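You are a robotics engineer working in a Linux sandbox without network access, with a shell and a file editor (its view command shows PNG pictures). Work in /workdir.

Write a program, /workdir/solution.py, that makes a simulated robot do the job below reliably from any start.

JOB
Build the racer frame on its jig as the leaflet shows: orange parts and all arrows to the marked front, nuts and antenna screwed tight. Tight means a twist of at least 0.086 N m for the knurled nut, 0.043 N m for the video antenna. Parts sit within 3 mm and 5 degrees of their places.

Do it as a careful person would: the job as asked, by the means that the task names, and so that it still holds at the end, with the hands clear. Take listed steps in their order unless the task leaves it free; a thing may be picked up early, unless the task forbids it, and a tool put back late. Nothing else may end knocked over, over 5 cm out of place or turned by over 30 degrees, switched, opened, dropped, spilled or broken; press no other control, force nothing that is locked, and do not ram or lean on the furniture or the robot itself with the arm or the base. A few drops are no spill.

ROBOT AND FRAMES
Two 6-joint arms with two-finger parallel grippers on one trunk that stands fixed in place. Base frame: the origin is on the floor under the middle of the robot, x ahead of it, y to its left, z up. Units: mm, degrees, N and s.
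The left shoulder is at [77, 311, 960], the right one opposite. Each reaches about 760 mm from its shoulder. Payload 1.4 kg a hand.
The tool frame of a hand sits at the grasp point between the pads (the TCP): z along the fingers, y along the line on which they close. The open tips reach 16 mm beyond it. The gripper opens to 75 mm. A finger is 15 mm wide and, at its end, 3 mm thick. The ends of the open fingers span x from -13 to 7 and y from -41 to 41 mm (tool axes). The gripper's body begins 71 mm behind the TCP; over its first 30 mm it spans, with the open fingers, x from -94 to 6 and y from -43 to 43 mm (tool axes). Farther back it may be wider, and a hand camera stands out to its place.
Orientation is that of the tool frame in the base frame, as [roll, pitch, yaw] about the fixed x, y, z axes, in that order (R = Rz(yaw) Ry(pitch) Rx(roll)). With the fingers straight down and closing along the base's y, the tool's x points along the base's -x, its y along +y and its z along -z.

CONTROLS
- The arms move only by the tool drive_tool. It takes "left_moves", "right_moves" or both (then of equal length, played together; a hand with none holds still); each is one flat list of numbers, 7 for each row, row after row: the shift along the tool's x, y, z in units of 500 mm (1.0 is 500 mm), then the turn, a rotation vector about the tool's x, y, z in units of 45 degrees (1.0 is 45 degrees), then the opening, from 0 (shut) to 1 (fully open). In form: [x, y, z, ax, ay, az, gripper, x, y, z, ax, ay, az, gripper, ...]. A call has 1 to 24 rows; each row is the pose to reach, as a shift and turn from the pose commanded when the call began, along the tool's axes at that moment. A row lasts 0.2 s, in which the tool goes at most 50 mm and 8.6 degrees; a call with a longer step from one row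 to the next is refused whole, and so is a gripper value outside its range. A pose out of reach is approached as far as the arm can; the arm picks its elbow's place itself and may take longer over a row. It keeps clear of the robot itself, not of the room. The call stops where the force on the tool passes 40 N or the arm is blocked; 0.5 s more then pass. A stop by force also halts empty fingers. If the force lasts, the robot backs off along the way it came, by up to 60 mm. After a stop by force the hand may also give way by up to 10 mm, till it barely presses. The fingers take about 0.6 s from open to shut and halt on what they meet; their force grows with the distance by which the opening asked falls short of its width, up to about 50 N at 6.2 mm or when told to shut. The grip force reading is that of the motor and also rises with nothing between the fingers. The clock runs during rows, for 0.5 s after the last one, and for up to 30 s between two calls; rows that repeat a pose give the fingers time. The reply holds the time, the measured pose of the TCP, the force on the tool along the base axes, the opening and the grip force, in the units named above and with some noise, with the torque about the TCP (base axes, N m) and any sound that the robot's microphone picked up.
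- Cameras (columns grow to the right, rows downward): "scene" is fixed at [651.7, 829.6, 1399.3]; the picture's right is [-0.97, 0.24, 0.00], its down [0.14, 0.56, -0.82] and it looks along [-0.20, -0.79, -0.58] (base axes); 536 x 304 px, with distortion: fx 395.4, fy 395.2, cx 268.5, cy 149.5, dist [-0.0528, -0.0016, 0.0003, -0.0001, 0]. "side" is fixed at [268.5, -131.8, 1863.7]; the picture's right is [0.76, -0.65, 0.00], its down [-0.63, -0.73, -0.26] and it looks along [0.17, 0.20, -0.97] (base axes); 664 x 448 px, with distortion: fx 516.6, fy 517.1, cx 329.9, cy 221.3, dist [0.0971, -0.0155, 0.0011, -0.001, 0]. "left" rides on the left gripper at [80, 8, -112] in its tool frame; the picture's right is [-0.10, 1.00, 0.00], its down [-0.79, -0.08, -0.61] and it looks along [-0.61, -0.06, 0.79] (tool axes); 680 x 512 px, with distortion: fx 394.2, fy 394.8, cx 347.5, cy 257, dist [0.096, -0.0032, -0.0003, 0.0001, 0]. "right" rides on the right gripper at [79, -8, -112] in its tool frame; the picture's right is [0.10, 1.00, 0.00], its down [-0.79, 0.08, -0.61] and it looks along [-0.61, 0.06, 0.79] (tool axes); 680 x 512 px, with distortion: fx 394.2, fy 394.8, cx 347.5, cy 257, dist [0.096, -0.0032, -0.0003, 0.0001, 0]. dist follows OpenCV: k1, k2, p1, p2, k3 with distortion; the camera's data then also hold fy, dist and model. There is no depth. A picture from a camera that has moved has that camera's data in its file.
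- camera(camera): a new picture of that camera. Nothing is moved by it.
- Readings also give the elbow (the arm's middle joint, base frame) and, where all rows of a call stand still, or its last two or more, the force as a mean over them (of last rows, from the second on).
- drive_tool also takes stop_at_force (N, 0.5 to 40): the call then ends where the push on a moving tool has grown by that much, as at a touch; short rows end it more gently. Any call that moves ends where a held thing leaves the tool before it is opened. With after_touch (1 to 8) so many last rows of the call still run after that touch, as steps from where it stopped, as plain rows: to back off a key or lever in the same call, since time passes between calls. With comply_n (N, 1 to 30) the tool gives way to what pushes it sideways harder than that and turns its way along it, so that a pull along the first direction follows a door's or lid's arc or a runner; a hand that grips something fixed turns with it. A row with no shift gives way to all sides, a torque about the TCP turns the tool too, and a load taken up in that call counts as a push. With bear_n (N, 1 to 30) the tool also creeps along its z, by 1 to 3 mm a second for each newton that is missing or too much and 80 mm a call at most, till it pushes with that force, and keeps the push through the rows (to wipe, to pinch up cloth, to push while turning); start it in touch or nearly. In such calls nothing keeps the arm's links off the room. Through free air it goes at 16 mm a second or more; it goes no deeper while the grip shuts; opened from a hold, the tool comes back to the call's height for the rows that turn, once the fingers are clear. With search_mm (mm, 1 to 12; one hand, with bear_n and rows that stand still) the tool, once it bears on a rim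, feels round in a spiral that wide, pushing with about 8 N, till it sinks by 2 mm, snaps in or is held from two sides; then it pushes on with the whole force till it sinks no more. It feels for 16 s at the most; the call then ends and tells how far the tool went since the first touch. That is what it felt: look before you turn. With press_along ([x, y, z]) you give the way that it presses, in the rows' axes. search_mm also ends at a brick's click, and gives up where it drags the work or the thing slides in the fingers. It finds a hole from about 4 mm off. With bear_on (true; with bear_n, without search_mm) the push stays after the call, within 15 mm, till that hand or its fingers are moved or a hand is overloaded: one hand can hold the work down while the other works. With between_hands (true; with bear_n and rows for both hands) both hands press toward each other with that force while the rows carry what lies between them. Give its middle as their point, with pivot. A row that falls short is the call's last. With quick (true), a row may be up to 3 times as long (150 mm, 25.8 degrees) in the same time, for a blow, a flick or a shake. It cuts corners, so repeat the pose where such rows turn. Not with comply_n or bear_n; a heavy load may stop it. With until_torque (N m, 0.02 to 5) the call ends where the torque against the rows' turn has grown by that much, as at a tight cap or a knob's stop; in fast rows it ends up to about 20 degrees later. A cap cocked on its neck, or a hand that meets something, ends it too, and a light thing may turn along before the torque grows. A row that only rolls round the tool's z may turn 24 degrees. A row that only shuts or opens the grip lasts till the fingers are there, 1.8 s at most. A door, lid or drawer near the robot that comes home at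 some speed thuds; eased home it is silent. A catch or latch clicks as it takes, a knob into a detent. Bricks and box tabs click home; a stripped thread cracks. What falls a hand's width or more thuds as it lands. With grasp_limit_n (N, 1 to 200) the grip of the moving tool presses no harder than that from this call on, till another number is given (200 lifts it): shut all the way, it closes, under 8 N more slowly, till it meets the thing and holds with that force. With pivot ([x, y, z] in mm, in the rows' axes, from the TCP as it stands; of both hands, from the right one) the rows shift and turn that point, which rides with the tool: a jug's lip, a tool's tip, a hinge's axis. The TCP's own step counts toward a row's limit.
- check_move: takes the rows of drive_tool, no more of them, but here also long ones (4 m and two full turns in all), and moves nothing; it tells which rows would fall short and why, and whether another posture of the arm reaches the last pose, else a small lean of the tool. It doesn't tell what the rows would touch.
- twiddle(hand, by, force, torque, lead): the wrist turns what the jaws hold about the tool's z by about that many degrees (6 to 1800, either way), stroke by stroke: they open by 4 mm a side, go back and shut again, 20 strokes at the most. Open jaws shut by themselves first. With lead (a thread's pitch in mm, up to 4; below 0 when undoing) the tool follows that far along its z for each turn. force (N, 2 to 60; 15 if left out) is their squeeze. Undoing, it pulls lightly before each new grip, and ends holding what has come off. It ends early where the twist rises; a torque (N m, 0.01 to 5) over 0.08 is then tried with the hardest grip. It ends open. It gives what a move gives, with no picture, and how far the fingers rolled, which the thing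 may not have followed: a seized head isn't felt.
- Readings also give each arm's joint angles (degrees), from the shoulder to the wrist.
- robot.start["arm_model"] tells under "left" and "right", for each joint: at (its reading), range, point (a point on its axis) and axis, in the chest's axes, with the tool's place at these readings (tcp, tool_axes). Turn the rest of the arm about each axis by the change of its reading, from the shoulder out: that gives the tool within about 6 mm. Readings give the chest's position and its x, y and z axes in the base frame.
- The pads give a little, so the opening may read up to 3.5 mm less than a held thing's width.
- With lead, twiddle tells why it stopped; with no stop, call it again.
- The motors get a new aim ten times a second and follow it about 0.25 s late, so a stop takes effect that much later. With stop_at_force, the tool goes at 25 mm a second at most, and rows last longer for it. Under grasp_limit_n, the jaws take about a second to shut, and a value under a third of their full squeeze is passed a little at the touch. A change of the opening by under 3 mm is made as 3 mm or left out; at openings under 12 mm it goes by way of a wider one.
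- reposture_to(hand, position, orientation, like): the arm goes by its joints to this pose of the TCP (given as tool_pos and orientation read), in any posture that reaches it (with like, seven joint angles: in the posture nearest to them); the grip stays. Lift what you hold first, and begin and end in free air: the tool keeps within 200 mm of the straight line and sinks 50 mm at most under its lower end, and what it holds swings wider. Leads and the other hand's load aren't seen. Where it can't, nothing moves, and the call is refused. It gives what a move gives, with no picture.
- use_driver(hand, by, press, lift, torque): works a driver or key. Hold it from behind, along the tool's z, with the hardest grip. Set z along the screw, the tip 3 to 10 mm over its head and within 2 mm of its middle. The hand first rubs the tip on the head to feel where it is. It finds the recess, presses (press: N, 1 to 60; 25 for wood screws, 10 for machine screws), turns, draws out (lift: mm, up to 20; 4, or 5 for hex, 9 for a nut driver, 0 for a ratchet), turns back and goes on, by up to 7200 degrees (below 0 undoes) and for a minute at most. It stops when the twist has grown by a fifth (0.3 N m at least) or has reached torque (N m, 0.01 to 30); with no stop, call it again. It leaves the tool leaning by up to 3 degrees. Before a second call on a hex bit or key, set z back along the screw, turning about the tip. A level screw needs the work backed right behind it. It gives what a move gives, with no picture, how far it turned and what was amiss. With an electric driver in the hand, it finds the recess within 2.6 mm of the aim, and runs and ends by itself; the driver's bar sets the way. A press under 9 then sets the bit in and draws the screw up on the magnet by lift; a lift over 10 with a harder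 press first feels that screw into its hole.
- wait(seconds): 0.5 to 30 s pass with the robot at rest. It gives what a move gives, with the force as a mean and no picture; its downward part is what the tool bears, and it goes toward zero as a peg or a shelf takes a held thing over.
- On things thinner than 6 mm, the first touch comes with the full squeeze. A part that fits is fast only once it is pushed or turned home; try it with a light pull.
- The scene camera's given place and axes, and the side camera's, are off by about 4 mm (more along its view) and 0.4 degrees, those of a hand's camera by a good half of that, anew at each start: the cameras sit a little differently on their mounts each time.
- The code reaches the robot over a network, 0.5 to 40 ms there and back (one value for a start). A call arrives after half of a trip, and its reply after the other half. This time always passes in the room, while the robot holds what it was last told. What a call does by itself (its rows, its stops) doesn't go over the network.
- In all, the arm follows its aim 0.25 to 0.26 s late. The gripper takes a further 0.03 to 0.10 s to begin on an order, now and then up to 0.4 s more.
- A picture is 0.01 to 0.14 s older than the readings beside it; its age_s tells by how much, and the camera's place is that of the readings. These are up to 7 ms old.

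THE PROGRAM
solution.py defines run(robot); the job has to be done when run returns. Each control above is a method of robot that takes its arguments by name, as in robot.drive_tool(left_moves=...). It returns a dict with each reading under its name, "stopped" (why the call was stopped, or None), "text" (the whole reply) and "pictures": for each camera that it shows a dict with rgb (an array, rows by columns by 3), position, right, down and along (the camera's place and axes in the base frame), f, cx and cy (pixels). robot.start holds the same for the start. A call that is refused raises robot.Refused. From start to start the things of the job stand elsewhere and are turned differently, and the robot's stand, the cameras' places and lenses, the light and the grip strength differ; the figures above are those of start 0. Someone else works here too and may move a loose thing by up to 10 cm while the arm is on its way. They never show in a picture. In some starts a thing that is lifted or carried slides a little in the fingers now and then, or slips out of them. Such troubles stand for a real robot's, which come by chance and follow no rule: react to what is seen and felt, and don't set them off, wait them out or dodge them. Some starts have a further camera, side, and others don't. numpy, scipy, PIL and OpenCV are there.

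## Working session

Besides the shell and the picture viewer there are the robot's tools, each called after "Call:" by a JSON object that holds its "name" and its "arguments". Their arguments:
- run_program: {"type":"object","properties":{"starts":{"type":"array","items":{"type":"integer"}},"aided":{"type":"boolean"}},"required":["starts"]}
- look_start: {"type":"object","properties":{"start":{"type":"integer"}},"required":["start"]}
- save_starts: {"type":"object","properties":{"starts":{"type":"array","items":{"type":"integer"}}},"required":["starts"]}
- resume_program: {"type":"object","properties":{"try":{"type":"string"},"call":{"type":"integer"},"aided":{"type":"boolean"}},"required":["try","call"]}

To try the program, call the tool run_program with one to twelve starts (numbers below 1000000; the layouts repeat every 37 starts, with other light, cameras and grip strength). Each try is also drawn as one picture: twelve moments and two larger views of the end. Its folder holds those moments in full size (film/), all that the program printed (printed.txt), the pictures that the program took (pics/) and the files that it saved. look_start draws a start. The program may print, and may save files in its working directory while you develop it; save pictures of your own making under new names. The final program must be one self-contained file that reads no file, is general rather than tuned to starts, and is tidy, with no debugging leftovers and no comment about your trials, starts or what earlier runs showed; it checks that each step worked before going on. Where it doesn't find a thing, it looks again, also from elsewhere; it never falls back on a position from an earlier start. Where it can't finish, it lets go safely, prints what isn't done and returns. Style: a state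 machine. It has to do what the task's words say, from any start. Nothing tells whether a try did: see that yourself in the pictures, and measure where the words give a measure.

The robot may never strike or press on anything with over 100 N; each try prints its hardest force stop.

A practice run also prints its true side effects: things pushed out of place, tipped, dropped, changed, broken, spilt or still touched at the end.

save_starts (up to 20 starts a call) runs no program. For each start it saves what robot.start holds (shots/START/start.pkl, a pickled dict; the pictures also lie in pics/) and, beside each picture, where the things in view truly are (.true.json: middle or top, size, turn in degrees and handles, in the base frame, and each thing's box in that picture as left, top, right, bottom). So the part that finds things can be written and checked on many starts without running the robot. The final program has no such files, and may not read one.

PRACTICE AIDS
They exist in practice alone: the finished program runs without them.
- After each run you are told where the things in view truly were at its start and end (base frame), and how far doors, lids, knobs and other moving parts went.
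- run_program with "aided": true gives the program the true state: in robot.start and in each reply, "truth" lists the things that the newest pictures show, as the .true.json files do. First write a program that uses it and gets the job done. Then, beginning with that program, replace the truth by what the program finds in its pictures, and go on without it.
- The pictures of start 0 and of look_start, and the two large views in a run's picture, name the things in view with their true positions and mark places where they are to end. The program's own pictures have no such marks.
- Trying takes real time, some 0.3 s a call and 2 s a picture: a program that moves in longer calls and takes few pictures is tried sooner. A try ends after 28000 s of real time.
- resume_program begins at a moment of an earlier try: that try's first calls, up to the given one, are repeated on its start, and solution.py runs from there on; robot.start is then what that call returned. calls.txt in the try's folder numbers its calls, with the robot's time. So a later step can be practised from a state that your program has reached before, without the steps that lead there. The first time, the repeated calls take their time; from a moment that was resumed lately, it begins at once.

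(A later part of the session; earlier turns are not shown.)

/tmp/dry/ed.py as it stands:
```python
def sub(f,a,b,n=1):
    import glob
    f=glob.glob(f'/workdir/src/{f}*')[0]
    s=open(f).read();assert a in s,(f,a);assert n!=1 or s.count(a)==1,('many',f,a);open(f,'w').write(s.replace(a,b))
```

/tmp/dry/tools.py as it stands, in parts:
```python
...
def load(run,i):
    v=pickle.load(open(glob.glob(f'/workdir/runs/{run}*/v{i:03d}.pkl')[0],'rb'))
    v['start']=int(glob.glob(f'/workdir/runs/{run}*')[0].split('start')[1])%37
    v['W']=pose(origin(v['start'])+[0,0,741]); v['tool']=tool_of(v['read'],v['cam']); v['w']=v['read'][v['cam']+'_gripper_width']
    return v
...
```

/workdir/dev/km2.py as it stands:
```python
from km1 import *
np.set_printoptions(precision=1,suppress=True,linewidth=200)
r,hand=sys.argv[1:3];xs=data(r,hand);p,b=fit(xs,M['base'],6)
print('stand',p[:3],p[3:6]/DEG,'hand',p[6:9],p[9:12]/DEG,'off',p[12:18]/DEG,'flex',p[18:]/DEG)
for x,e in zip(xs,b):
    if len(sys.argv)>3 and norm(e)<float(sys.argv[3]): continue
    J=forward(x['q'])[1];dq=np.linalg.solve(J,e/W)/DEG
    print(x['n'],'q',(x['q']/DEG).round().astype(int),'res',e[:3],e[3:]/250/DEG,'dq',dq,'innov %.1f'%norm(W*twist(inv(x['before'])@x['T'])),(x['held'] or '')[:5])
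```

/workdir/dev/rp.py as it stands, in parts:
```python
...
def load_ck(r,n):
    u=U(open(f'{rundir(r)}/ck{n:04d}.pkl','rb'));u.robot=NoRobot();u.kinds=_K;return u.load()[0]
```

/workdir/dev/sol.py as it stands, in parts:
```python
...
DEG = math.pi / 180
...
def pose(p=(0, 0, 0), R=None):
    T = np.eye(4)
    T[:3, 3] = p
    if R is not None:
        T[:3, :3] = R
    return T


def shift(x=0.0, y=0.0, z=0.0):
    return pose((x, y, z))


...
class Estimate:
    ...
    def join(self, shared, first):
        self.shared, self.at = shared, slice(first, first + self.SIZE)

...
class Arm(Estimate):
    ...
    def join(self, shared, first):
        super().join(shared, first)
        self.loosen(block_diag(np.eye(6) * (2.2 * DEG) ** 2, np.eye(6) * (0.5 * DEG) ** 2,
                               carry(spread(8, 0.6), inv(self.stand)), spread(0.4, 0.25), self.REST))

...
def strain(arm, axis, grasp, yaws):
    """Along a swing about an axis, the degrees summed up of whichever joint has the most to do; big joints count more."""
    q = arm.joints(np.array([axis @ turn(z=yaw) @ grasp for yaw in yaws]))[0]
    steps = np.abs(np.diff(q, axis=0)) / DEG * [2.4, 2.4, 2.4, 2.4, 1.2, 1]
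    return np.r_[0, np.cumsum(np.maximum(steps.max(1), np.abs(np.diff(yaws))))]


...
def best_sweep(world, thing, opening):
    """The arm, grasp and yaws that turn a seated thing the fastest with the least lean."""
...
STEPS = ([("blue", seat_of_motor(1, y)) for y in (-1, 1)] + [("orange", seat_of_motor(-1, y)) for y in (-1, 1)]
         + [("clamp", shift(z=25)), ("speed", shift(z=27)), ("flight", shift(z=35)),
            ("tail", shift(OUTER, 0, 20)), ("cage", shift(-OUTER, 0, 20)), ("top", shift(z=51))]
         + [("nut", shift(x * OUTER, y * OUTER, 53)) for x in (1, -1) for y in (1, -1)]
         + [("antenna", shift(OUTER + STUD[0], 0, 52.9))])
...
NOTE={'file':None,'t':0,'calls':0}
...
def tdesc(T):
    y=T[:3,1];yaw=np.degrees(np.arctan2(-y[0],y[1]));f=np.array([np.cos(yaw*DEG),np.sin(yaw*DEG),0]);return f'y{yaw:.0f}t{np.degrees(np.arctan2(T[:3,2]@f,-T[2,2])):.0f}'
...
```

```bash
cd /workdir; f(){ awk -F'[][ ]' -v a=$2 -v b=$3 '$2>=a && $2<=b' runs/028_start$1/log.txt | grep -v "film\|^.*look \|REPLY\|STATE\|TRUTH\|route" | cut -c1-175; }; echo 134; f 134 575 640; echo 129; f 129 1048 1056; echo 134b; f 134 950 961;  f 134 1040 1047
```

```text
134
[575 674]   off [0.38 1.04 2.44] [ 0.19 -0.15  0.19] worst 1.10 trim [ 0.57 -0.38  0.59  0.25 -0.14  0.11] F [-2.  -1.1 -0.4]
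[576 675]   off [-0.12 -0.56 -2.49] [-0.12  0.12  0.11] worst 0.58 trim [ 0.32 -1.08 -1.12  0.14 -0.05 -0.  ] F [0.  1.2 0.6]
[577 676]   off [-0.53 -0.08 -1.87] [-0.12  0.22  0.25] worst 0.54 trim [ 0.38 -0.71  0.62  0.21 -0.12 -0.07] F [-1.6  0.2  0.2]
[578 679]   off [-0.08  3.94 -1.93] [1.18 0.22 0.47] worst 3.94 trim [ 1.6   0.95  1.67  0.42 -0.34  0.17] F [-1.1 -1.2  0.9]
[578 679]   stroke open 13.00 31.00 T [0.06 0.04 0.04] F [-1.1 -1.2  0.9] turned 105 
[579 681]   off [4.62 3.33 4.8 ] [ 0.92 -1.32  0.18] worst 5.69 trim [ 1.6   0.95  1.67  0.42 -0.34  0.17] F [-3.  -1.7 -0.2]
[580 682]   off [1.21 1.45 3.01] [ 0.19 -0.24  0.15] worst 1.89 trim [-0.13 -0.29 -0.25  0.06  0.18  0.1 ] F [-2.  -1.  -0.3]
[581 683]   off [-2.6  -1.06 -6.66] [-0.53  0.85  0.21] worst 2.81 trim [-0.94 -1.28 -2.36 -0.05  0.33  0.01] F [1.2 1.6 0.3]
[582 684]   off [0.82 1.02 1.41] [0.08 0.03 0.06] worst 1.31 trim [ 0.73 -0.63  2.3   0.26 -0.18 -0.12] F [ 3.   3.  -0.4]
[583 687]   off [ 0.27  4.78 -1.28] [1.03 0.38 0.6 ] worst 4.79 trim [-0.13 -0.29 -0.25  0.06  0.18  0.1 ] F [-0.7 -0.3 -0.6]
[583 687]   stroke open 13.50 30.60 T [ 0.1  -0.04  0.05] F [-0.7 -0.3 -0.6] turned 105 
[584 690]   off [7.77 4.94 9.13] [ 1.33 -1.85  0.13] worst 9.21 trim [-0.13 -0.29 -0.25  0.06  0.18  0.1 ] F [-2.4 -1.8 -0.1]
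[585 690]   off [-2.18 -1.23 -2.17] [-0.52  0.77  0.28] worst 2.50 trim [-3.06 -2.14 -3.89 -0.47  0.92  0.05] F [-2.6 -1.7 -0.3]
[586 691]   off [-0.87 -1.51 -5.2 ] [-0.33  0.56 -0.2 ] worst 1.75 trim [-1.67 -1.37 -2.38 -0.16  0.46 -0.12] F [-1.2 -1.   1.1]
[587 692]   off [-1.64 -0.75 -4.  ] [-0.33  0.56 -0.1 ] worst 1.80 trim [-1.16 -0.37  1.25  0.03  0.13  0.01] F [-0.2  0.4 -0.7]
[588 693]   off [0.38 0.62 2.08] [ 0.08 -0.18 -0.11] worst 0.72 trim [-0.11  0.1   4.05  0.23 -0.2   0.07] F [1.2 1.4 0.5]
[589 697]   off [3.37 0.35 3.08] [ 0.51 -0.67 -0.17] worst 3.38 trim [-3.06 -2.14 -3.89 -0.47  0.92  0.05] F [-3.4 -2.4  0.8]
[589 697]   stroke open 0.00 40.70 T [ 0.04 -0.04  0.01] F [-3.4 -2.4  0.8] turned 105 
[589 697] TROUBLE the fingers lost the knurled nut
[593 700] SEATED knurled nut [-0.31  0.    3.91  0.18 -0.33 41.33] frame [ 1.11  0.91  0.75 -0.26  0.3  -0.17] 0.85
[593 700] NOTE sweep right y85t18 85 -10
[594 703]   off [-1.38 -3.58 -1.76] [-0.45  0.86 -0.27] worst 3.84 trim [-3.06 -2.14 -3.89 -0.47  0.92  0.05] F [-0.8 -1.1 -0.2]
[595 703]   height 3.43 left 1850 [-0.26  0.04 -0.25 -0.06 -0.11  0.64] frame [ 0.95  0.66  0.61 -0.39  0.44 -0.23] 0.65 0.88 TRUE z802 y129 t0 arms 0 -1 0 0
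[597 706]   height 3.66 left 1850 [-0.02  0.03 -0.02 -0.24 -0.09  3.64] frame [ 1.13  0.5   0.36 -0.37  0.28 -0.06] 0.61 0.94 TRUE z802 y129 t0 arms 0 -1 0 0
[598 708]   off [0.36 1.78 3.52] [ 0.33 -0.16  0.09] worst 1.81 trim [ 0.86  0.67  1.62  0.2  -0.32  0.02] F [ 0.  -0.3  0.2]
[599 708]   off [ 0.05  0.63 -2.84] [0.17 0.23 0.15] worst 0.63 trim [ 0.63 -0.52 -0.84  0.   -0.22 -0.04] F [ 0.6  0.7 -0.1]
[600 709]   off [-0.08 -0.66 -1.88] [-0.16 -0.02  0.16] worst 0.67 trim [ 0.55 -0.93  1.14 -0.1  -0.36 -0.13] F [ 2.4  1.2 -0.3]
[601 710]   off [ 0.36 -0.03 -0.05] [-0.07 -0.14 -0.08] worst 0.36 trim [ 0.61 -0.49  2.46 -0.   -0.34 -0.22] F [ 3.5  2.6 -0.5]
[602 713]   off [-0.75  1.38  1.33] [0.41 0.1  0.54] worst 1.57 trim [ 0.86  0.67  1.62  0.2  -0.32  0.02] F [-1.9 -0.9 -0.4]
[602 713]   stroke open 14.00 31.20 T [-0.01  0.05  0.03] F [-1.9 -0.9 -0.4] turned 95 
[603 716]   off [3.33 2.52 4.13] [ 0.39 -0.8   0.15] worst 4.17 trim [ 0.86  0.67  1.62  0.2  -0.32  0.02] F [-2.6 -1.9 -0.3]
[604 716]   off [-0.18  0.18 -2.67] [-0.26  0.07  0.1 ] worst 0.26 trim [-0.4  -0.3  -0.03  0.05  0.   -0.04] F [1.7 0.9 0. ]
[605 718]   off [-1.07 -0.23 -1.25] [-0.26  0.06  0.1 ] worst 1.10 trim [-0.28 -0.47  1.83  0.2  -0.04 -0.1 ] F [2.2 1.  0.1]
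[606 720]   off [-1.16  1.67 -2.35] [0.43 0.26 0.23] worst 2.03 trim [-0.4  -0.3  -0.03  0.05  0.   -0.04] F [-1.4 -1.6 -0.2]
[606 720]   stroke open 14.00 31.40 T [-0.02  0.07  0.04] F [-1.4 -1.6 -0.2] turned 95 
[607 723]   off [-0.73  0.63 -0.15] [-0.07 -0.06 -0.05] worst 0.97 trim [-0.4  -0.3  -0.03  0.05  0.   -0.04] F [-3.  -1.5 -0.8]
[608 726]   off [1.21 1.37 0.95] [ 0.83 -0.2   0.29] worst 1.82 trim [-0.1  -0.57  0.03  0.08  0.03 -0.02] F [ 1.4  1.3 -0.9]
[608 726]   stroke open 13.00 28.30 T [0.04 0.   0.05] F [ 1.4  1.3 -0.9] turned 95 
[609 728]   off [ 1.03 -0.86  0.7 ] [ 0.03 -0.14 -0.09] worst 1.34 trim [-0.1  -0.57  0.03  0.08  0.03 -0.02] F [-5.1 -1.8  0. ]
[610 731]   off [-1.33  1.61 -2.34] [0.53 0.7  0.6 ] worst 2.09 trim [-0.49 -0.22 -0.25  0.06  0.08  0.01] F [1.5 0.4 0.3]
[610 731]   stroke open 13.00 26.40 T [-0.04  0.06  0.02] F [1.5 0.4 0.3] turned 95 
[611 734]   off [-0.65  0.11  0.37] [-0.16 -0.03  0.16] worst 0.66 trim [-0.49 -0.22 -0.25  0.06  0.08  0.01] F [-3.2 -2.5 -0.6]
[612 736]   off [0.61 1.41 0.21] [0.71 0.14 0.42] worst 1.54 trim [-0.23 -0.28 -0.4   0.13  0.09 -0.05] F [-1.9 -1.1  0. ]
[612 736]   stroke open 13.00 31.10 T [-0.01 -0.06  0.02] F [-1.9 -1.1  0. ] turned 95 
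[613 739]   off [-2.85 -1.72 -3.53] [-0.31  0.69 -0.36] worst 3.33 trim [-0.23 -0.28 -0.4   0.13  0.09 -0.05] F [ 0.2  0.1 -1. ]
[614 740]   off [ 0.93  0.86 -0.9 ] [-0.06 -0.04  0.05] worst 1.26 trim [ 0.84  0.38  1.01  0.25 -0.18  0.09] F [ 2.7  1.9 -0.8]
[615 740]   height 2.66 left 1375 [ 0.1  -0.11 -0.08 -0.27  0.03 -0.98] frame [ 1.18  0.55  0.31 -0.34  0.21 -0.03] 0.62 0.93 TRUE z802 y10 t0 arms 0 -1 0 0
[616 743]   off [-0.43  2.19 -2.86] [0.69 0.45 0.22] worst 2.23 trim [ 0.84  0.38  1.01  0.25 -0.18  0.09] F [-2.2 -1.6 -0.1]
[616 743]   stroke open 13.00 30.50 T [ 0.03 -0.01  0.03] F [-2.2 -1.6 -0.1] turned 95 
[617 746]   off [3.81 4.5  5.45] [ 0.74 -1.01  0.21] worst 5.90 trim [ 0.84  0.38  1.01  0.25 -0.18  0.09] F [ 0.8 -0.2  1.2]
[618 747]   off [-1.58 -1.79 -4.24] [-0.25  0.44 -0.  ] worst 2.39 trim [-0.58 -1.35 -1.16 -0.05  0.22  0.01] F [-3.3 -1.4 -0.6]
[619 748]   off [1.87 0.77 5.7 ] [ 0.19 -0.33 -0.01] worst 2.02 trim [ 0.45 -0.14  1.8   0.1  -0.04  0.01] F [ 1.9  1.8 -0.6]
[620 748]   off [-1.14 -0.39 -4.42] [-0.16  0.34  0.05] worst 1.21 trim [-0.81 -0.65 -2.19 -0.01  0.16  0.02] F [ 2.   0.2 -0.4]
[621 749]   off [1.33 1.18 4.96] [ 0.28 -0.43  0.05] worst 1.78 trim [-0.07 -0.4   0.9   0.08 -0.05 -0.02] F [-1.  -1.2  0. ]
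[622 753]   off [1.09 1.96 2.89] [ 0.77 -0.14  0.51] worst 2.24 trim [-0.58 -1.35 -1.16 -0.05  0.22  0.01] F [2.8 3.  2.6]
[622 753]   stroke open 13.00 31.00 T [-0.02  0.06  0.06] F [2.8 3.  2.6] turned 95 
[623 755]   off [-1.51 -1.77 -0.93] [-0.17  0.16  0.09] worst 2.32 trim [-0.58 -1.35 -1.16 -0.05  0.22  0.01] F [-2.7 -1.4 -0.8]
[624 758]   off [0.41 1.97 2.22] [0.83 0.15 0.49] worst 2.01 trim [ 0.   -0.66 -0.79  0.02  0.16 -0.03] F [-1.6 -1.1  0. ]
[624 758]   stroke open 13.00 31.80 T [-0.05 -0.04  0.01] F [-1.6 -1.1  0. ] turned 95 
[625 761]   off [2.   1.92 3.51] [ 0.16 -0.61  0.09] worst 2.77 trim [ 0.   -0.66 -0.79  0.02  0.16 -0.03] F [-3.2 -1.8  0.9]
[626 762]   off [-0.76 -0.52 -1.92] [-0.04  0.61 -0.05] worst 0.92 trim [-0.74 -1.41 -2.2  -0.05  0.4  -0.06] F [1.3 0.6 0.2]
[627 763]   off [-1.43 -0.57 -3.98] [-0.14  0.61 -0.04] worst 1.54 trim [-0.31 -1.05 -0.86 -0.02  0.04 -0.03] F [ 0.9  1.5 -0.1]
[628 764]   off [0.68 0.05 1.11] [-0.1  -0.22  0.04] worst 0.69 trim [ 0.58 -0.68  1.93  0.06 -0.33 -0.01] F [3.1 2.2 0.2]
[629 767]   off [-0.95  1.47  1.37] [0.89 0.43 0.37] worst 1.75 trim [-0.74 -1.41 -2.2  -0.05  0.4  -0.06] F [-0.9 -0.8 -0.5]
[629 767]   stroke open 13.00 30.30 T [-0.03 -0.02 -0.01] F [-0.9 -0.8 -0.5] turned 95 
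[630 769]   off [ 0.92 -0.04  2.16] [ 0.1  -0.08 -0.4 ] worst 0.92 trim [-0.74 -1.41 -2.2  -0.05  0.4  -0.06] F [-3.9 -2.7  0.1]
[631 772]   off [-1.62  1.84 -5.01] [0.58 0.81 0.54] worst 2.45 trim [-1.1  -1.39 -3.06 -0.08  0.43  0.1 ] F [ 2.6  2.4 -0.1]
[631 772]   stroke open 13.20 31.30 T [-0.05  0.07  0.05] F [ 2.6  2.4 -0.1] turned 95 
[632 775]   off [ 0.08 -0.64 -0.19] [ 0.12  0.12 -0.23] worst 0.65 trim [-1.1  -1.39 -3.06 -0.08  0.43  0.1 ] F [0.6 0.8 0.8]
[633 775]   astray right 0.23 0.56 [ 2.68  2.42  4.47 -0.72  0.56 -0.06]
[633 775]   height 1.83 left 900 [-0.   -0.04  0.04 -0.26 -0.03  2.48] frame [ 1.2   0.54  0.27 -0.36  0.18 -0.02] 0.59 0.93 TRUE z801 y-81 t0 arms 0 -1 0 0
[634 778]   off [-1.64  3.93 -7.05] [0.95 0.99 0.4 ] worst 4.26 trim [-1.14 -1.12 -2.98 -0.13  0.38  0.19] F [ 3.   3.4 -0.7]
[634 778]   stroke open 13.00 29.40 T [ 0.02  0.07 -0.01] F [ 3.   3.4 -0.7] turned 95 
[635 781]   off [-4.86 -2.86 -7.96] [-0.87  0.94  0.16] worst 5.64 trim [-1.14 -1.12 -2.98 -0.13  0.38  0.19] F [-0.2 -0.9  0.1]
[636 782]   off [0.91 1.18 2.04] [ 0.26 -0.06  0.04] worst 1.49 trim [ 0.71 -0.06  0.2   0.21  0.01  0.13] F [-1.7 -0.2  0.1]
[637 783]   off [0.34 0.44 0.33] [0.18 0.14 0.11] worst 0.55 trim [ 0.08 -0.84 -1.23  0.05  0.05  0.11] F [-0.9  0.6  0.1]
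[638 786]   off [ 1.39  3.39 -2.21] [1.13 0.46 0.32] worst 3.66 trim [ 0.71 -0.06  0.2   0.21  0.01  0.13] F [ 0.6  1.3 -0.3]
[638 786]   stroke open 13.00 30.50 T [ 0.02  0.13 -0.01] F [ 0.6  1.3 -0.3] turned 95 
[639 788]   off [5.36 4.14 6.71] [ 0.91 -1.08  0.4 ] worst 6.78 trim [ 0.71 -0.06  0.2   0.21  0.01  0.13] F [-2.6 -2.1  0.1]
[640 789]   off [-2.5  -2.25 -7.16] [-0.55  1.1  -0.09] worst 3.37 trim [-1.33 -1.63 -2.48 -0.15  0.44 -0.03] F [1.3 0.4 0.1]
129
[1048 1600]   height -0.42 left 0 [ 0.04 -0.31 -0.42 -0.14 -0.17  2.3 ] frame [-0.03  0.43 -0.11 -0.34 -0.16 -0.61] 0.60 0.82 TRUE z799 y127 t0 arms 0 -3 -2 2
[1048 1600] NOTE tighten False after 100 TRUE z799 y127 t0 arms 0 -3 -2 2
[1049 1603] stopped right stopped in row 6 (right hand): the torque grew by the amount asked; the commanded pose is now the measured one [ 0.69  2.02 -0.44 -0.32  0.01 -1.51]
[1049 1603]   stroke open 12.90 36.10 T [ 0.   -0.01 -0.05] F [0.2 0.  0.2] turned 10.87 stopped in row 6 (right hand): the torque grew by the amount asked; the commanded pose
[1050 1604]   off [-2.39 -1.24 -2.33] [-0.35 -0.03  0.45] worst 2.69 trim [-3.14 -0.47 -0.01  0.07  0.13  0.57] F [ 0.5 -0.3 -0.5]
[1051 1605]   off [-2.95 -2.26 -0.43] [-0.53  0.21  0.32] worst 3.72 trim [-2.19 -0.01  0.92  0.21  0.14  0.39] F [-2.  -1.7  0.5]
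[1052 1606]   off [0.1  0.98 3.93] [ 0.47 -0.26  0.25] worst 0.98 trim [-0.17  1.47  0.92  0.53  0.02  0.2 ] F [-0.7 -0.6 -0.8]
[1053 1607]   off [-0.53  0.69  1.22] [ 0.19 -0.05  0.21] worst 0.87 trim [-0.21  0.86 -1.83  0.24  0.18  0.05] F [-0.1 -0.8  0.5]
[1054 1607]   height -0.47 left 0 [-0.07 -0.43 -0.47 -0.06 -0.2   0.6 ] frame [-0.04  0.46 -0.13 -0.34 -0.15 -0.61] 0.58 0.85 TRUE z799 y122 t0 arms 0 -3 -2 2
[1054 1607] NOTE tighten True after 10.87 TRUE z799 y122 t0 arms 0 -3 -2 2
[1055 1611] stopped right stopped in row 8 (right hand): the held thing left the tool; the commanded pose is now the measured one [-2.29  7.78 -1.05 -0.27 -0.03 -1.25]
[1055 1611]   stroke open 0.00 6.40 T [ 0.    0.   -0.01] F [-1.5 -0.1 -2. ] turned 26.18 stopped in row 8 (right hand): the held thing left the tool; the commanded pose is no
[1055 1611] TROUBLE the fingers lost the knurled nut
134b
[951 1442]   off [0.96 0.53 1.08] [ 0.07 -0.28 -0.06] worst 1.10 trim [-2.73  0.29 -1.43  0.1   0.14 -0.81] F [ 0.7  1.  -0.3]
[952 1442]   off [0.19 0.24 0.08] [ 0.06 -0.29 -0.16] worst 0.30 trim [-3.44 -0.08 -2.2   0.06  0.31 -0.77] F [ 1.1 -0.1 -0.7]
[953 1442]   off [-0.01  0.44  0.68] [ 0.11  0.05 -0.  ] worst 0.44 trim [-3.44 -0.08 -2.2   0.06  0.31 -0.77] F [ 1.1 -0.1 -0.7]
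[954 1445] gripped video antenna 15.50 for 16.60
[956 1446] PLAN video antenna cost 11.1 right G[-11.9   3.7  45. ] held > y-74t14 @-127,-224
[958 1455]   off [-2.22 -0.58 -3.11] [-0.09  0.54 -0.08] worst 2.30 trim [-3.44 -0.08 -2.2   0.06  0.31 -0.77] F [ 0.5 -0.3  0.7]
[960 1457] stopped right stopped in row 4 (right hand): the held thing left the tool; the commanded pose is now the measured one [-3.93  4.31 -6.76 -0.01 -0.   -0.01]
[960 1457] TROUBLE the hand ran into something
[1040 1584]   off [-0.42  5.8  -4.33] [1.24 0.32 0.53] worst 5.81 trim [-0.58 -0.86  0.97 -0.15  0.42  0.23] F [-2.8 -1.4 -0.3]
[1040 1584]   stroke open 15.50 20.20 T [-0.01 -0.02  0.05] F [-2.8 -1.4 -0.3] turned 90 
[1041 1586]   off [10.65  7.04 16.55] [ 2.04 -3.02  0.21] worst 12.76 trim [-0.58 -0.86  0.97 -0.15  0.42  0.23] F [-2.  -0.2  2. ]
[1042 1587]   off [2.98 1.15 3.48] [ 0.57 -0.43  0.28] worst 3.20 trim [-4.6  -3.51 -5.57 -0.96  1.62  0.15] F [-3.4 -1.2  1.5]
[1043 1588]   off [2.18 1.64 3.7 ] [ 0.57 -0.37  0.12] worst 2.73 trim [-6.66 -4.23 -7.97 -1.31  1.88 -0.01] F [1.3 0.5 3.8]
[1044 1589]   off [1.34 1.47 3.32] [ 0.45 -0.44  0.08] worst 2.00 trim [ -8.    -5.31 -10.52  -1.65   2.1   -0.08] F [1.  1.1 2.9]
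[1045 1590]   off [1.65 1.15 2.9 ] [ 0.55 -0.46  0.08] worst 2.01 trim [ -8.    -6.28 -12.81  -1.92   2.37  -0.13] F [2.3 0.9 5.5]
[1046 1595]   off [3.11 3.31 3.25] [ 0.83 -0.4   0.21] worst 4.54 trim [-4.6  -3.51 -5.57 -0.96  1.62  0.15] F [-1.1 -1.1  0.7]
[1046 1595]   stroke open 0.00 18.30 T [ 0.03 -0.02 -0.01] F [-1.1 -1.1  0.7] turned 90 
[1046 1595] TROUBLE the fingers lost the video antenna
```

```bash
cd /workdir; cat dev/rp.py; cat dev/hook.py; ls runs/028_start130 | head -20; ls runs/028_start130 | grep ck | sort -V | tail -8; cat dev/ed.py; cat dev/origins.json | head -c 600
```

```text
"""replay of saved looks"""
import sys,glob,pickle,io,zlib,types,os,time
import numpy as np
src=open('/workdir/dev/sol.py').read()+open('/workdir/dev/hook.py').read().replace('World.look=look','').replace('def checkpoint','def _checkpoint')
exec(compile(src,'sol','exec'),globals())
from rect0 import origin
_K=all_kinds()
class NoRobot:
    def camera(s,camera): return {'pictures':{camera:s.pic[camera]}}
def rundir(r): return (glob.glob(f'/workdir/runs/{r}') or glob.glob(f'/workdir/runs/{r}*'))[0]
def load_look(r,n):
    b,pic,truth=pickle.load(open(f'{rundir(r)}/l{n:03d}.pkl','rb'));pic={k:{**p,'rgb':cv2.imdecode(p['rgb'],1)} for k,p in pic.items()}
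    u=U(io.BytesIO(zlib.decompress(b)));u.robot=NoRobot();u.robot.pic=pic;u.robot.truth=truth;u.kinds=_K
    w,arm,wanted=u.load();w.board=board_shape();return w,arm,wanted
def load_ck(r,n):
    u=U(open(f'{rundir(r)}/ck{n:04d}.pkl','rb'));u.robot=NoRobot();u.kinds=_K;return u.load()[0]
import pickle,os,time,json,traceback
class Spy:
    def __init__(s,robot): s.r=robot;s.start=robot.start;s.Refused=robot.Refused;s.truth=None;s.all={}
    def __getattr__(s,name):
        f=getattr(s.r,name)
        def call(**k):
            r=f(**k);NOTE['calls']+=1;NOTE['t']=r.get('t',NOTE['t'])
            if r.get('truth') and name=='camera': 
                s.truth=r['truth']
                for t in s.truth:
                    s.all={k:v for k,v in s.all.items() if not(v['name']==t['name'] and (t['name'][:3] not in('ora','blu','knu') or norm(np.array(v['centre'])-t['centre'])<12))};s.all[t['name'],tuple(t['centre'])]=t
            if name!='camera':
                extra=[l for l in r.get('text','').split('\n') if l and not l.startswith(('left_','right_','chest','t:','left joints allow','right joints allow','every row is','truth'))]
                if extra: note('  REPLY',name,' | '.join(extra)[:330])
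            if name=='camera' and CFG.get('raw',1): RAW[k['camera']]=r['pictures'][k['camera']]
            return r
        return call
RAW={}
CFG=json.load(open('/workdir/dev/cfg.json'))
class P(pickle.Pickler):
    def persistent_id(s,o):
        if isinstance(o,Spy) or type(o).__name__=='NoRobot': return ('robot',)
        if isinstance(o,type) and globals().get(o.__name__) is o: return ('cls',o.__name__)
        if isinstance(o,Kind) and o.name!='bottom plate': return ('kind',o.name)
        if isinstance(o,Station): return ('none',)
class U(pickle.Unpickler):
    def persistent_load(s,p):
        if p[0]=='robot': return s.robot
        if p[0]=='cls': return globals()[p[1]]
        if p[0]=='none': return None
        return [k for k in s.kinds.values() if k.name==p[1]][0]
def load_state(path,robot):
    u=U(open(path,'rb'));u.robot=robot;u.kinds=all_kinds();return u.load()
def checkpoint(builder,state):
    note('STATE',state.__name__,'wall',round(time.time()-T0),'cpu',round(time.process_time()))
    if state.__name__ in CFG.get('keep',('choose','screw')): P(open(f"ck{NOTE['calls']:04d}.pkl",'wb')).dump((builder,state.__name__,FILM['n']))
    if NOTE['calls']>CFG.get('max_calls',1e9) or len(STEPS)-len(builder.steps)>=CFG.get('max_steps',99) or os.path.exists('stop') or os.path.exists('/workdir/stop') or time.time()-T0>CFG.get('max_wall',1e9): raise KeyboardInterrupt
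_look=World.look
def look(self,*arms,wanted=None):
    if CFG.get('raw',1):
        import io;b=io.BytesIO();P(b).dump((self,arms,wanted))
    n=FILM['n'];RAW.clear();out=_look(self,*arms,wanted=wanted)
    if CFG.get('raw',1):
        import zlib
        pics={k:{**p,'rgb':cv2.imencode('.png',p['rgb'])[1]} for k,p in RAW.items()}
        pickle.dump((zlib.compress(b.getvalue(),1),pics,self.robot.truth),open(f'l{n:03d}.pkl','wb'))
    return out
World.look=look
Builder.defaults=dict(lookups=[],shun=[],effort=0,blocks=0,misfit=False)
def run(robot):
    global T0;T0=time.time()
    spy=Spy(robot);NOTE['file']=open('log.txt','w');FILM['dir']='.'
    try:
        if robot.start.get('t',0)>0:
            path=CFG['resume'];builder,name,FILM['n']=load_state(path,spy);NOTE['calls']=int(path[-8:-4]);state=getattr(builder,name);builder.__dict__.update({**Builder.defaults,**builder.__dict__})
        else: builder=Builder(spy);state=builder.survey
        if 'prepare' in globals(): state=prepare(builder,state) or state
        builder.run(state)
    except KeyboardInterrupt: print('halted')
    except Exception: note(traceback.format_exc());print(traceback.format_exc()[-600:])
    note('END');print('steps left',len(builder.steps))
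def trace(arm,aims):
    with open('trace.txt','a') as f: f.write(json.dumps([NOTE['calls'],arm.hand,[backward(a)[0].round(6).tolist() for a in [arm.aim]+list(aims)],backward(arm.read)[0].round(6).tolist(),arm.force.tolist(),arm.torque.tolist(),NOTE['t'],arm.held is not None])+'\n')
TK={'orange motor arm':((-44,0,20),0),'blue motor arm':((-44,0,20),0),'arm clamp':((0,0,1),90),'top plate':((0,0,2),90),'speed controller':((0,0,4),90),'flight controller':((0,0,4),90),'knurled nut':((0,0,5),0),'camera cage':((-19.7,0,15.3),90),'tail mount':((18.2,0,19.4),90),'video antenna':((0,0,27),90),'bottom plate':((0,0,40),90)}
def truth_report(world,truth,org):
    out=[]
    for th in world.lying():
        c,yaw=TK[th.kind.name];p=apply(th.T,c);ts=[t for t in truth or [] if t['name']==th.kind.name]
        if ts:
            t=min(ts,key=lambda t:norm(np.array(t['centre'])-org-p));d=p-(np.array(t['centre'])-org)
            out.append(f"{th.kind.name[:6]} {d[0]:.1f},{d[1]:.1f},{d[2]:.1f}"+(f",{wrap((heading(th.T)-t['yaw']-yaw)*360/th.kind.twin)*th.kind.twin/360:.0f}d" if th.kind.twin else '')+(f" tilt{t['tilt']}/{lean(th.T):.0f}" if t['tilt'] or lean(th.T)>2 else ''))
    return '; '.join(out)
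_choose=Builder.choose
def choose(self):
    st=int(os.getcwd().split('start')[1])%37
    org=np.array(json.load(open('/workdir/dev/origins.json'))[st])
    if self.world.robot.truth: note('TRUTH',truth_report(self.world,list(self.world.robot.all.values()),org),'| missing',[t.kind.name for t in self.world.missing()])
    if CFG.get('survey_only'): raise KeyboardInterrupt
    return _choose(self)
Builder.choose=choose
calls.txt
ck0013.pkl
ck0025.pkl
ck0054.pkl
ck0073.pkl
ck0115.pkl
ck0128.pkl
ck0203.pkl
ck0214.pkl
ck0231.pkl
ck0262.pkl
ck0274.pkl
ck0314.pkl
ck0324.pkl
ck0351.pkl
ck0361.pkl
ck0380.pkl
ck0395.pkl
ck0421.pkl
ck0433.pkl
ck0814.pkl
ck0861.pkl
ck0872.pkl
ck0900.pkl
ck0943.pkl
ck0955.pkl
ck0999.pkl
ck1039.pkl
def sub(f,a,b,n=1):
    import glob
    f=glob.glob(f'/workdir/src/{f}*')[0]
    s=open(f).read();assert a in s,(f,a);assert n!=1 or s.count(a)==1,('many',f,a);open(f,'w').write(s.replace(a,b))
[[588.0, 25.0, 741.0], [488.0, -75.0, 741.0], [588.0, -75.0, 741.0], [538.0, 25.0, 741.0], [488.0, 25.0, 741.0], [538.0, -75.0, 741.0], [538.0, -125.0, 741.0], [588.0, 25.0, 741.0], [538.0, -25.0, 741.0], [588.0, -25.0, 741.0], [588.0, -125.0, 741.0], [588.0, 25.0, 741.0], [488.0, 25.0, 741.0], [538.0, -75.0, 741.0], [538.0, -25.0, 741.0], [488.0, -75.0, 741.0], [438.0, -25.0, 741.0], [488.0, -125.0, 741.0], [538.0, -25.0, 741.0], [488.0, -75.0, 741.0], [588.0, 25.0, 741.0], [438.0, 25.0, 741.0], [538.0, -25.0, 741.0], [488.0, -25.0, 741.0], [438.0, 25.0, 741.0], [538.0, -75.0, 741.0], [588.0,
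```

```bash
cd /workdir; cat dev/dry.py; cat dev/km1.py; cat dev/build.py
```

```text
"""dry run of the whole state machine on an ideal robot"""
import sys;sys.path.insert(0,'dev')
from fake import *
import traceback
class Dry:
    class Refused(Exception): pass
    def __init__(s,w,start): s.w=w;s.start=start;s.p={h:tool_reading(start,h) for h in('left','right')};s.o={'left':75.,'right':75.};s.t=0;s.n=0
    def check_move(s,**k): return {'text':'every row is in reach'}
    def drive_tool(s,quick=False,until_torque=None,**k):
        stop=None;s.n+=1
        for h in s.p:
            if h+'_moves' not in k: continue
            r=np.array(k[h+'_moves']).reshape(-1,7);assert 1<=len(r)<=24,len(r);s.t+=.2*len(r)+.5
            Ts=[s.p[h]]+[s.p[h]@untwist(np.r_[x[:3]*500,x[3:6]*45*DEG]) for x in r]
            for A,B in zip(Ts,Ts[1:]): assert norm(A[:3,3]-B[:3,3])<=50*(1+2*quick) and angle_between(A,B)<=8.6*(1+2*quick),('step',norm(A[:3,3]-B[:3,3]),angle_between(A,B))
            a_=[a for a in s.w.arms if a.hand==h][0];room=backward(inv(a_.shoulder)@np.array(Ts))[1].min()
            if room<-.5: LOG.append(f'LIMIT {h} {room:.1f} '+traceback.extract_stack()[-5].name+' '+traceback.extract_stack()[-6].name)
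            s.p[h]=Ts[-1];o=r[-1,6]*75
            if until_torque: s.p[h]=Ts[6];stop='torque'
            b=s.b;arm=[a for a in s.w.arms if a.hand==h][0]
            if o<1: o=(arm.held.width if arm.held else b.thing.kind.widths[0 if b.thing.goal is not None else b.move.grasp])-1
            s.o[h]=o
        out={'stopped':stop,'text':''}
        for h,T in s.p.items():
            from scipy.spatial.transform import Rotation as Ro
            out.update({h+'_tool_pos':T[:3,3],h+'_orientation':Ro.from_matrix(T[:3,:3]).as_euler('xyz',degrees=True),h+'_gripper_width':s.o[h],h+'_force':np.zeros(3),h+'_torque':np.zeros(3),h+'_gripper_force':0})
        return out
class Fit: share=1.0;edges=[0]
def look(w,*arms,wanted=None):
    w.robot.t+=.8*len(arms);return {t:Fit for t in [w.frame]+w.things if t.T is not None}
sol.World.look=look
LOG=[]
def nt(*a):
    s=' '.join(f'{x:.1f}' if isinstance(x,float) else str(x) for x in a)
    if s.startswith(('TROUBLE','NOTE sweep','PLAN')) or 'route' in s and a[5]<-3: LOG.append(s)
sol.note=nt
def dry(s,verbose=False):
    w=fake_world(s);r=Dry(w,w.robot.start);w.robot=r
    for a in w.arms: a.robot=r
    b=Builder.__new__(Builder);_W=sol.World;sol.World=lambda r:w;b.__init__(r);sol.World=_W;r.b=b
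    keys={k for k,_ in STEPS};miss=[t.kind for t in w.missing()]
    for k in miss: b.steps.remove([x for x in b.steps if w.kinds[x[0]] is k][-1])
    LOG.clear();t0=time.process_time()
    try: b.run(b.survey)
    except Exception: traceback.print_exc()
    picks=sum('PLAN' in l and 'held' not in l for l in LOG)
    print('start',s,'missing',[k.name for k in miss],'left',len(b.steps),'sim',round(r.t),'cpu',round(time.process_time()-t0),'calls',r.n,'picks',picks,flush=True)
    for l in LOG:
        if verbose or not l.startswith(('PLAN','NOTE')): print('    ',l[:150])
if __name__=='__main__':
    for s in sys.argv[1:]: dry(int(s.rstrip('v')),s.endswith('v'))
from rp import *
NOTE['print']=0
D=pickle.load(open('km.pkl','rb'))
def data(r,hand):
    out=[]
    for x in D[r]:
        if x['hand']!=hand or np.sqrt(np.trace(x['cov'][:3,:3]))>0.9: continue
        if out and norm(out[-1]['read'][:3,3]-x['read'][:3,3])<10 and angle_between(out[-1]['read'],x['read'])<4: continue
        x['q']=backward(x['read'])[0];out.append(x)
    return out
W=np.array([1,1,1,250,250,250.])
def fit(xs,feats,iters=4):
    """feats(q,load,x)-> list of (6-vector of joint features, prior sd)"""
    n=len(feats(xs[0]['q'],np.zeros(6),xs[0]));p=np.zeros(12+6*n)
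    sd=np.r_[[8]*3,[.6*DEG]*3,[.4]*3,[.25*DEG]*3,np.concatenate([np.full(6,s*DEG) for _,s in feats(xs[0]['q'],np.zeros(6),xs[0])])]
    w=np.ones(len(xs))
    for it in range(iters):
        A=[];b=[]
        for x in xs:
            load=forward(x['q']+p[12:18])[2];F=[f for f,_ in feats(x['q'],load,x)]
            T,J,_=forward(x['q']+sum(f*p[12+6*i:18+6*i] for i,f in enumerate(F)))
            M=x['stand']@untwist(p[:6])@T@untwist(p[6:12])
            A.append(W[:,None]*np.hstack([adjoint(inv(T)),np.eye(6)]+[J*f for f in F]));b.append(W*twist(inv(M)@x['T']))
        A=np.array(A);b=np.array(b);res=np.linalg.norm(b,axis=1)
        if it>1: w=1/np.sqrt(1+(res/3)**2)
        AA=(A*w[:,None,None]).reshape(-1,len(p))/.6;bb=(b*w[:,None]).ravel()/.6
        p=p+np.linalg.solve(AA.T@AA+np.diag(sd**-2.),AA.T@bb-p/sd**2)
    return p,b
one=np.ones(6)
M={'base':lambda q,l,x:[(one,2.2),(l,.5)],
   'lash':lambda q,l,x:[(one,2.2),(l,.5),(np.tanh(l/.1),.5)],
   'gear':lambda q,l,x:[(one,2.2),(l,.5),(q,.7)],
   'harm':lambda q,l,x:[(one,2.2),(l,.5),(np.sin(q),.7),(np.cos(q),.7)],
   'lag':lambda q,l,x:[(one,2.2),(l,.5),((backward(x['aim'])[0]-q)/DEG,.5)],
}
if __name__=='__main__':
    for r in list(D)[int(sys.argv[1])::2]:
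        for hand in('left','right'):
            xs=data(r,hand)
            if len(xs)<15: continue
            s=f'{r[-8:]} {hand:5s} n{len(xs):3d}'
            for k,f in M.items():
                p,b=fit(xs,f,5);res=np.linalg.norm(b,axis=1);s+=f' | {k} {np.sqrt((res**2).mean()):.2f} {res.max():4.1f}'
            print(s,flush=True)
import glob,sys
src=''.join(open(f).read() for f in sorted(glob.glob('/workdir/src/*.py')))
hooks=open('/workdir/dev/note.py').read()
open('/workdir/dev/sol.py','w').write(src+hooks)
if sys.argv[1:]==['final']:
    open('/workdir/solution.py','w').write(''.join(l for l in src.splitlines(True) if not l.rstrip().endswith('#D')))
elif len(sys.argv)>1:
    open('/workdir/solution.py','w').write(src+hooks+''.join('\n\n'+open(f'/workdir/dev/{n}.py').read() for n in sys.argv[1:]))
```

```bash
cd /workdir/dev; python3 - <<'E'
from ed import sub
sub('70',"""    free = ((room > 2.5) & (q[..., 2] > 37 * DEG)).all(0)""","""    free = ((room > 2.5) & (q[..., 2] > BENT * DEG)).all(0)""")
sub('70',"ARMS_APART = 50\n","ARMS_APART = 50\nBENT = 37\n")
E
python3 build.py; cat > sw1.py <<'E'
from rp import *
NOTE['print']=0
b=load_ck('028_start130',1039);w=b.world
print([ (t.kind.name,t.goal is not None) for t in w.things][-7:],b.steps)
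org=sorted({tuple(o[:2]) for o in json.load(open('origins.json'))})
nuts=[t for t in w.things if t.kind.name=='knurled nut' and t.goal[0,3]>0];ant=w.things[-1]
ant.goal=STEPS[-1][1];ant.T=ant.goal;ant.holder=None
for o in org:
    if o[0]<530: continue
    for a,s in zip(w.arms,(1,-1)):
        a.errors[:]=0;a.stand=shift(60-o[0],s*300-o[1],960-741);a.held=None
    out=[]
    for th in nuts+[ant]:
        ant.T=ant.goal if th is ant else None
        s=''
        for BENT in (37,48,55,62):
            try:
                arm,g,f,l=best_sweep(w,th,th.kind.widths[0]+9);ax=pose(th.goal[:3,3]);st=strain(arm,ax,g,np.linspace(f,l,25))[-1]
                s+=f" {arm.hand[0]}{tdesc(g).split('t')[1]}/{f-l}/{st:.0f}"
            except Trouble: s+=' none'
        out.append(s)
    print(o,' |'.join(out),flush=True)
E
time python3 sw1.py
```

```text
[('camera cage', True), ('tail mount', True), ('knurled nut', True), ('knurled nut', True), ('knurled nut', True), ('knurled nut', True), ('video antenna', True)] []
(538.0, -125.0)  r18/130/136 r18/130/136 r18/130/136 r18/130/136 | r24/110/129 r24/110/129 r24/110/129 r24/110/129 | r30/85/106 r30/85/106 r30/85/106 r30/85/106
(538.0, -75.0)  r24/115/137 r24/115/137 r24/115/137 r24/115/137 | r30/95/121 r30/95/121 r30/95/121 r30/95/121 | r36/75/93 r36/75/93 r36/75/93 r36/75/93
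(538.0, -25.0)  r30/95/119 r30/95/119 r30/95/119 r30/95/119 | l36/80/102 l36/80/102 l36/80/102 l36/80/102 | r42/75/103 r42/75/103 r42/75/103 r42/75/103
(538.0, 25.0)  r36/80/102 r36/80/102 r36/80/102 r36/80/102 | l30/95/119 l30/95/119 l30/95/119 l30/95/119 | l42/75/103 l42/75/103 l42/75/103 l42/75/103
(538.0, 75.0)  l30/95/121 l30/95/121 l30/95/121 l30/95/121 | l24/110/127 l24/110/127 l24/110/127 l24/110/127 | l36/75/93 l36/75/93 l36/75/93 l36/75/93
(588.0, -125.0)  r30/80/95 r30/80/95 r30/80/95 r30/80/95 | r36/80/105 r36/80/105 r36/80/105 r36/80/105 | r42/70/98 r42/70/98 r42/70/98 r42/70/98
(588.0, -75.0)  r36/80/104 r36/80/104 r36/80/104 r36/80/104 | r42/75/104 r42/75/104 r42/75/104 r42/75/104 | r48/70/102 r48/70/102 r48/70/102 r48/70/102
(588.0, -25.0)  r42/75/102 r42/75/102 r42/75/102 r42/75/102 | l48/70/100 l48/70/100 l48/70/100 l48/70/100 | r54/70/112 r54/70/112 r54/70/112 r54/70/112
(588.0, 25.0)  r48/70/100 r48/70/100 r48/70/100 r48/70/100 | l42/75/102 l42/75/102 l42/75/102 l42/75/102 | l54/70/112 l54/70/112 l54/70/112 l54/70/112
real	1m8.454s
user	0m59.092s
sys	0m9.439s
```

```bash
cd /workdir/dev; python3 km2.py 028_start134 right 2.5 | cut -c1-190; python3 km2.py 028_start144 left 2.5 | cut -c1-190 | head -40
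```

```text
stand [12.   8.5 -5.2] [ 0.4 -1.   0. ] hand [ 0.4  0.2 -0.2] [ 0.  -0.  -0.1] off [ 0.5 -1.1  0.1  5.1 -2.4  0.3] flex [ 0.   0.1 -0.1  0.3  0.7  0. ]
46 q [56 62 63 19 22 27] res [-0.4 -1.4 -1.7] [-0.  -0.3 -0. ] dq [-0.2 -0.3  0.4 -0.3  0.3  0.1] innov 0.6 
84 q [ 19 -14 128  23   9   8] res [-0.1 -1.1  2.8] [0.  0.6 0.1] dq [-0.1  1.  -0.7  0.2 -0.   0. ] innov 1.4 
234 q [33 66 36 64 18 55] res [2.4 2.6 1.3] [-0.3  0.3 -0.2] dq [ 0.  -0.9  2.1 -0.8 -0.1  0.3] innov 7.0 
235 q [ 34  64  31  69 -11 -49] res [ 1.4 -3.1  0.7] [0.4 0.3 0.2] dq [-0.1 -0.9  2.  -0.6  0.  -0.2] innov 8.3 
237 q [ 34  66  34  63 -10 -44] res [ 0.  -2.6  0.1] [0.3 0.2 0.3] dq [-0.2 -0.3  0.6  0.   0.  -0.2] innov 2.3 
238 q [33 66 36 64 17 50] res [0.7 2.  0.4] [-0.1  0.2 -0.3] dq [ 0.1 -0.8  1.6 -0.7 -0.1  0.2] innov 5.9 
239 q [33 68 35 62 17 50] res [ 1.   2.8 -0.1] [-0.1  0.1 -0.3] dq [ 0.1 -1.5  3.  -1.4 -0.   0.2] innov 1.0 
242 q [ 34  67  34  64 -11 -49] res [ 1.3 -2.8  0.4] [0.2 0.2 0.2] dq [-0.1 -1.1  2.3 -0.9  0.1 -0.1] innov 1.5 
243 q [33 66 35 64 17 50] res [2.9 3.6 1.4] [-0.4  0.3 -0.2] dq [ 0.1 -1.3  3.1 -1.3 -0.1  0.2] innov 6.6 
245 q [ 34  67  33  64 -11 -49] res [ 0.9 -3.1 -0.2] [0.2 0.2 0.2] dq [-0.2 -1.3  2.7 -1.1  0.1 -0.1] innov 2.3 
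247 q [33 66 39 58 16 45] res [ 1.  2. -0.] [-0.1  0.1 -0.3] dq [ 0.1 -0.9  1.9 -0.9 -0.   0.2] innov 0.7 
356 q [27 63 37 59 20 44] res [9.3 7.  7.8] [-1.2  1.2  0.5] dq [ 0.1 -0.7  3.7 -1.2 -0.1 -0. ] innov 13.9 
358 q [ 31  62  36  60 -12 -38] res [ 2.4 -0.7  1.1] [0. 0. 0.] dq [ 0.1 -1.   2.3 -1.3 -0.  -0.1] innov 1.3 
359 q [27 62 35 62 18 39] res [6.3 3.7 4.4] [-0.7  0.7  0.2] dq [ 0.  -0.9  3.2 -1.2  0.1  0.1] innov 7.6 
stand [-29.6   3.4   6.8] [ 0.2 -0.7 -0.1] hand [-0.1 -0.  -0.4] [0.1 0.1 0. ] off [-0.9  0.2 -1.6 -6.1  1.8  0.2] flex [ 0.   0.   0.2  0.5  0.8 -0. ]
143 q [ -7  55  44  60 -33 -45] res [ 2.  -1.2  1. ] [-0.1 -0.1  0.1] dq [-0.  -1.   2.3 -1.4 -0.  -0. ] innov 14.3 
217 q [-17  70  34  59 -37 -55] res [ 4.8 -8.2 -2.8] [-0.3 -0.1  0.3] dq [ 0.1 -7.1 14.2 -7.4  0.  -0.2] innov 12.7 
218 q [-20  66  40  51 -24 -34] res [ 4.7 -3.5 -1.9] [-0.2 -0.1  0.2] dq [ 0.  -3.4  6.9 -3.7  0.1 -0.1] innov 5.2 
219 q [-29  68  35  58  24  43] res [-11.1  -5.   -8.1] [ 1.4 -1.6 -1.1] dq [ 0.  -1.  -0.4 -0.9  0.   0.1] innov 20.4 
222 q [-20  63  45  50 -26 -38] res [ 0.4 -2.3 -0.6] [0.3 0.2 0.2] dq [-0.1 -0.3  0.5  0.2 -0.1 -0.2] innov 1.7 
227 q [-29  66  38  57  23  39] res [ 2.7  2.7 -0.6] [-0.2  0.4 -0.1] dq [ 0.1 -1.   2.1 -0.6 -0.1  0.2] innov 2.2 
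228 q [-20  64  45  50 -26 -38] res [ 0.5 -2.4 -0.5] [0.4 0.2 0. ] dq [-0.1 -0.2  0.3  0.3 -0.1 -0.1] innov 6.2 
289 q [-21  68  37  72 -30 -70] res [ 2.4 -7.3  0.2] [ 0.2 -0.1  0.2] dq [ 0.  -3.9  7.8 -3.7 -0.1 -0.3] innov 6.4 
290 q [-23  66  37  69 -22 -53] res [ 6.  -6.3  0. ] [ 0.1  0.2 -0. ] dq [ 0.1 -4.1  8.4 -4.   0.  -0.1] innov 3.8 
291 q [-29  68  34  75  20  62] res [-3.1 -3.8 -8.3] [ 1.7 -0.7 -0.7] dq [-0.2 -2.3  2.7 -2.2 -0.1  0.2] innov 14.8 
292 q [-24  63  38  69 -20 -52] res [ 2.2 -2.4  0.1] [0.2 0.2 0.1] dq [ 0.  -1.   2.  -0.7  0.  -0.2] innov 13.1 
294 q [-24  63  39  68 -22 -52] res [ 1.8 -3.2  0.1] [0.3 0.2 0.2] dq [-0.1 -1.1  2.2 -0.8  0.  -0.3] innov 1.2 
295 q [-29  64  39  69  17  52] res [-1.1 -0.9 -2.2] [ 0.2 -0.2 -0.3] dq [-0.  -0.2 -0.2  0.1 -0.   0.3] innov 4.5 
296 q [-29  64  44  65  18  52] res [ 2.9  1.9 -0.3] [-0.2  0.1 -0.2] dq [-0.1 -1.1  2.3 -1.   0.1  0.4] innov 5.6 
302 q [-28  67  34  74  20  60] res [ 2.7  2.6 -8.2] [-0.1  0.3 -1.9] dq [-0.3 -2.5  3.3 -0.5 -0.2  2.3] innov 17.1 
303 q [-29  73  28  74  20  61] res [ 8.1 11.6 -0.9] [-0.2  0.3 -0.3] dq [ -0.1 -12.   24.2 -11.9  -0.1   0.5] innov 14.6 
306 q [-29  66  32  78  20  63] res [ 6.6 10.6  0.2] [-0.1  0.3 -0.4] dq [-0.  -8.1 16.2 -7.8 -0.2  0.5] innov 4.6 
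307 q [-25  63  41  70 -24 -62] res [ 3.4  3.6 -0.2] [ 0.6 -0.2  0.9] dq [ 0.6  1.6 -2.7  1.8 -0.5 -1.7] innov 9.4 
308 q [-29  62  43  64  15  44] res [-3.   0.8  1.3] [ 0.1 -0.3  0.1] dq [ 0.3  0.2 -0.3 -0.3  0.1 -0.5] innov 8.3 
309 q [-30  59  54  56  15  43] res [-2.8 -1.3  0.8] [-0.2 -0.1  0. ] dq [ 0.1  1.1 -2.   1.   0.2 -0.1] innov 2.6 
363 q [-12  38  69  50 -30 -40] res [-0.5  4.2  0.9] [-0.2 -0.2  0.1] dq [ 0.2  0.7 -1.   0.1 -0.1 -0.3] innov 3.9 
```

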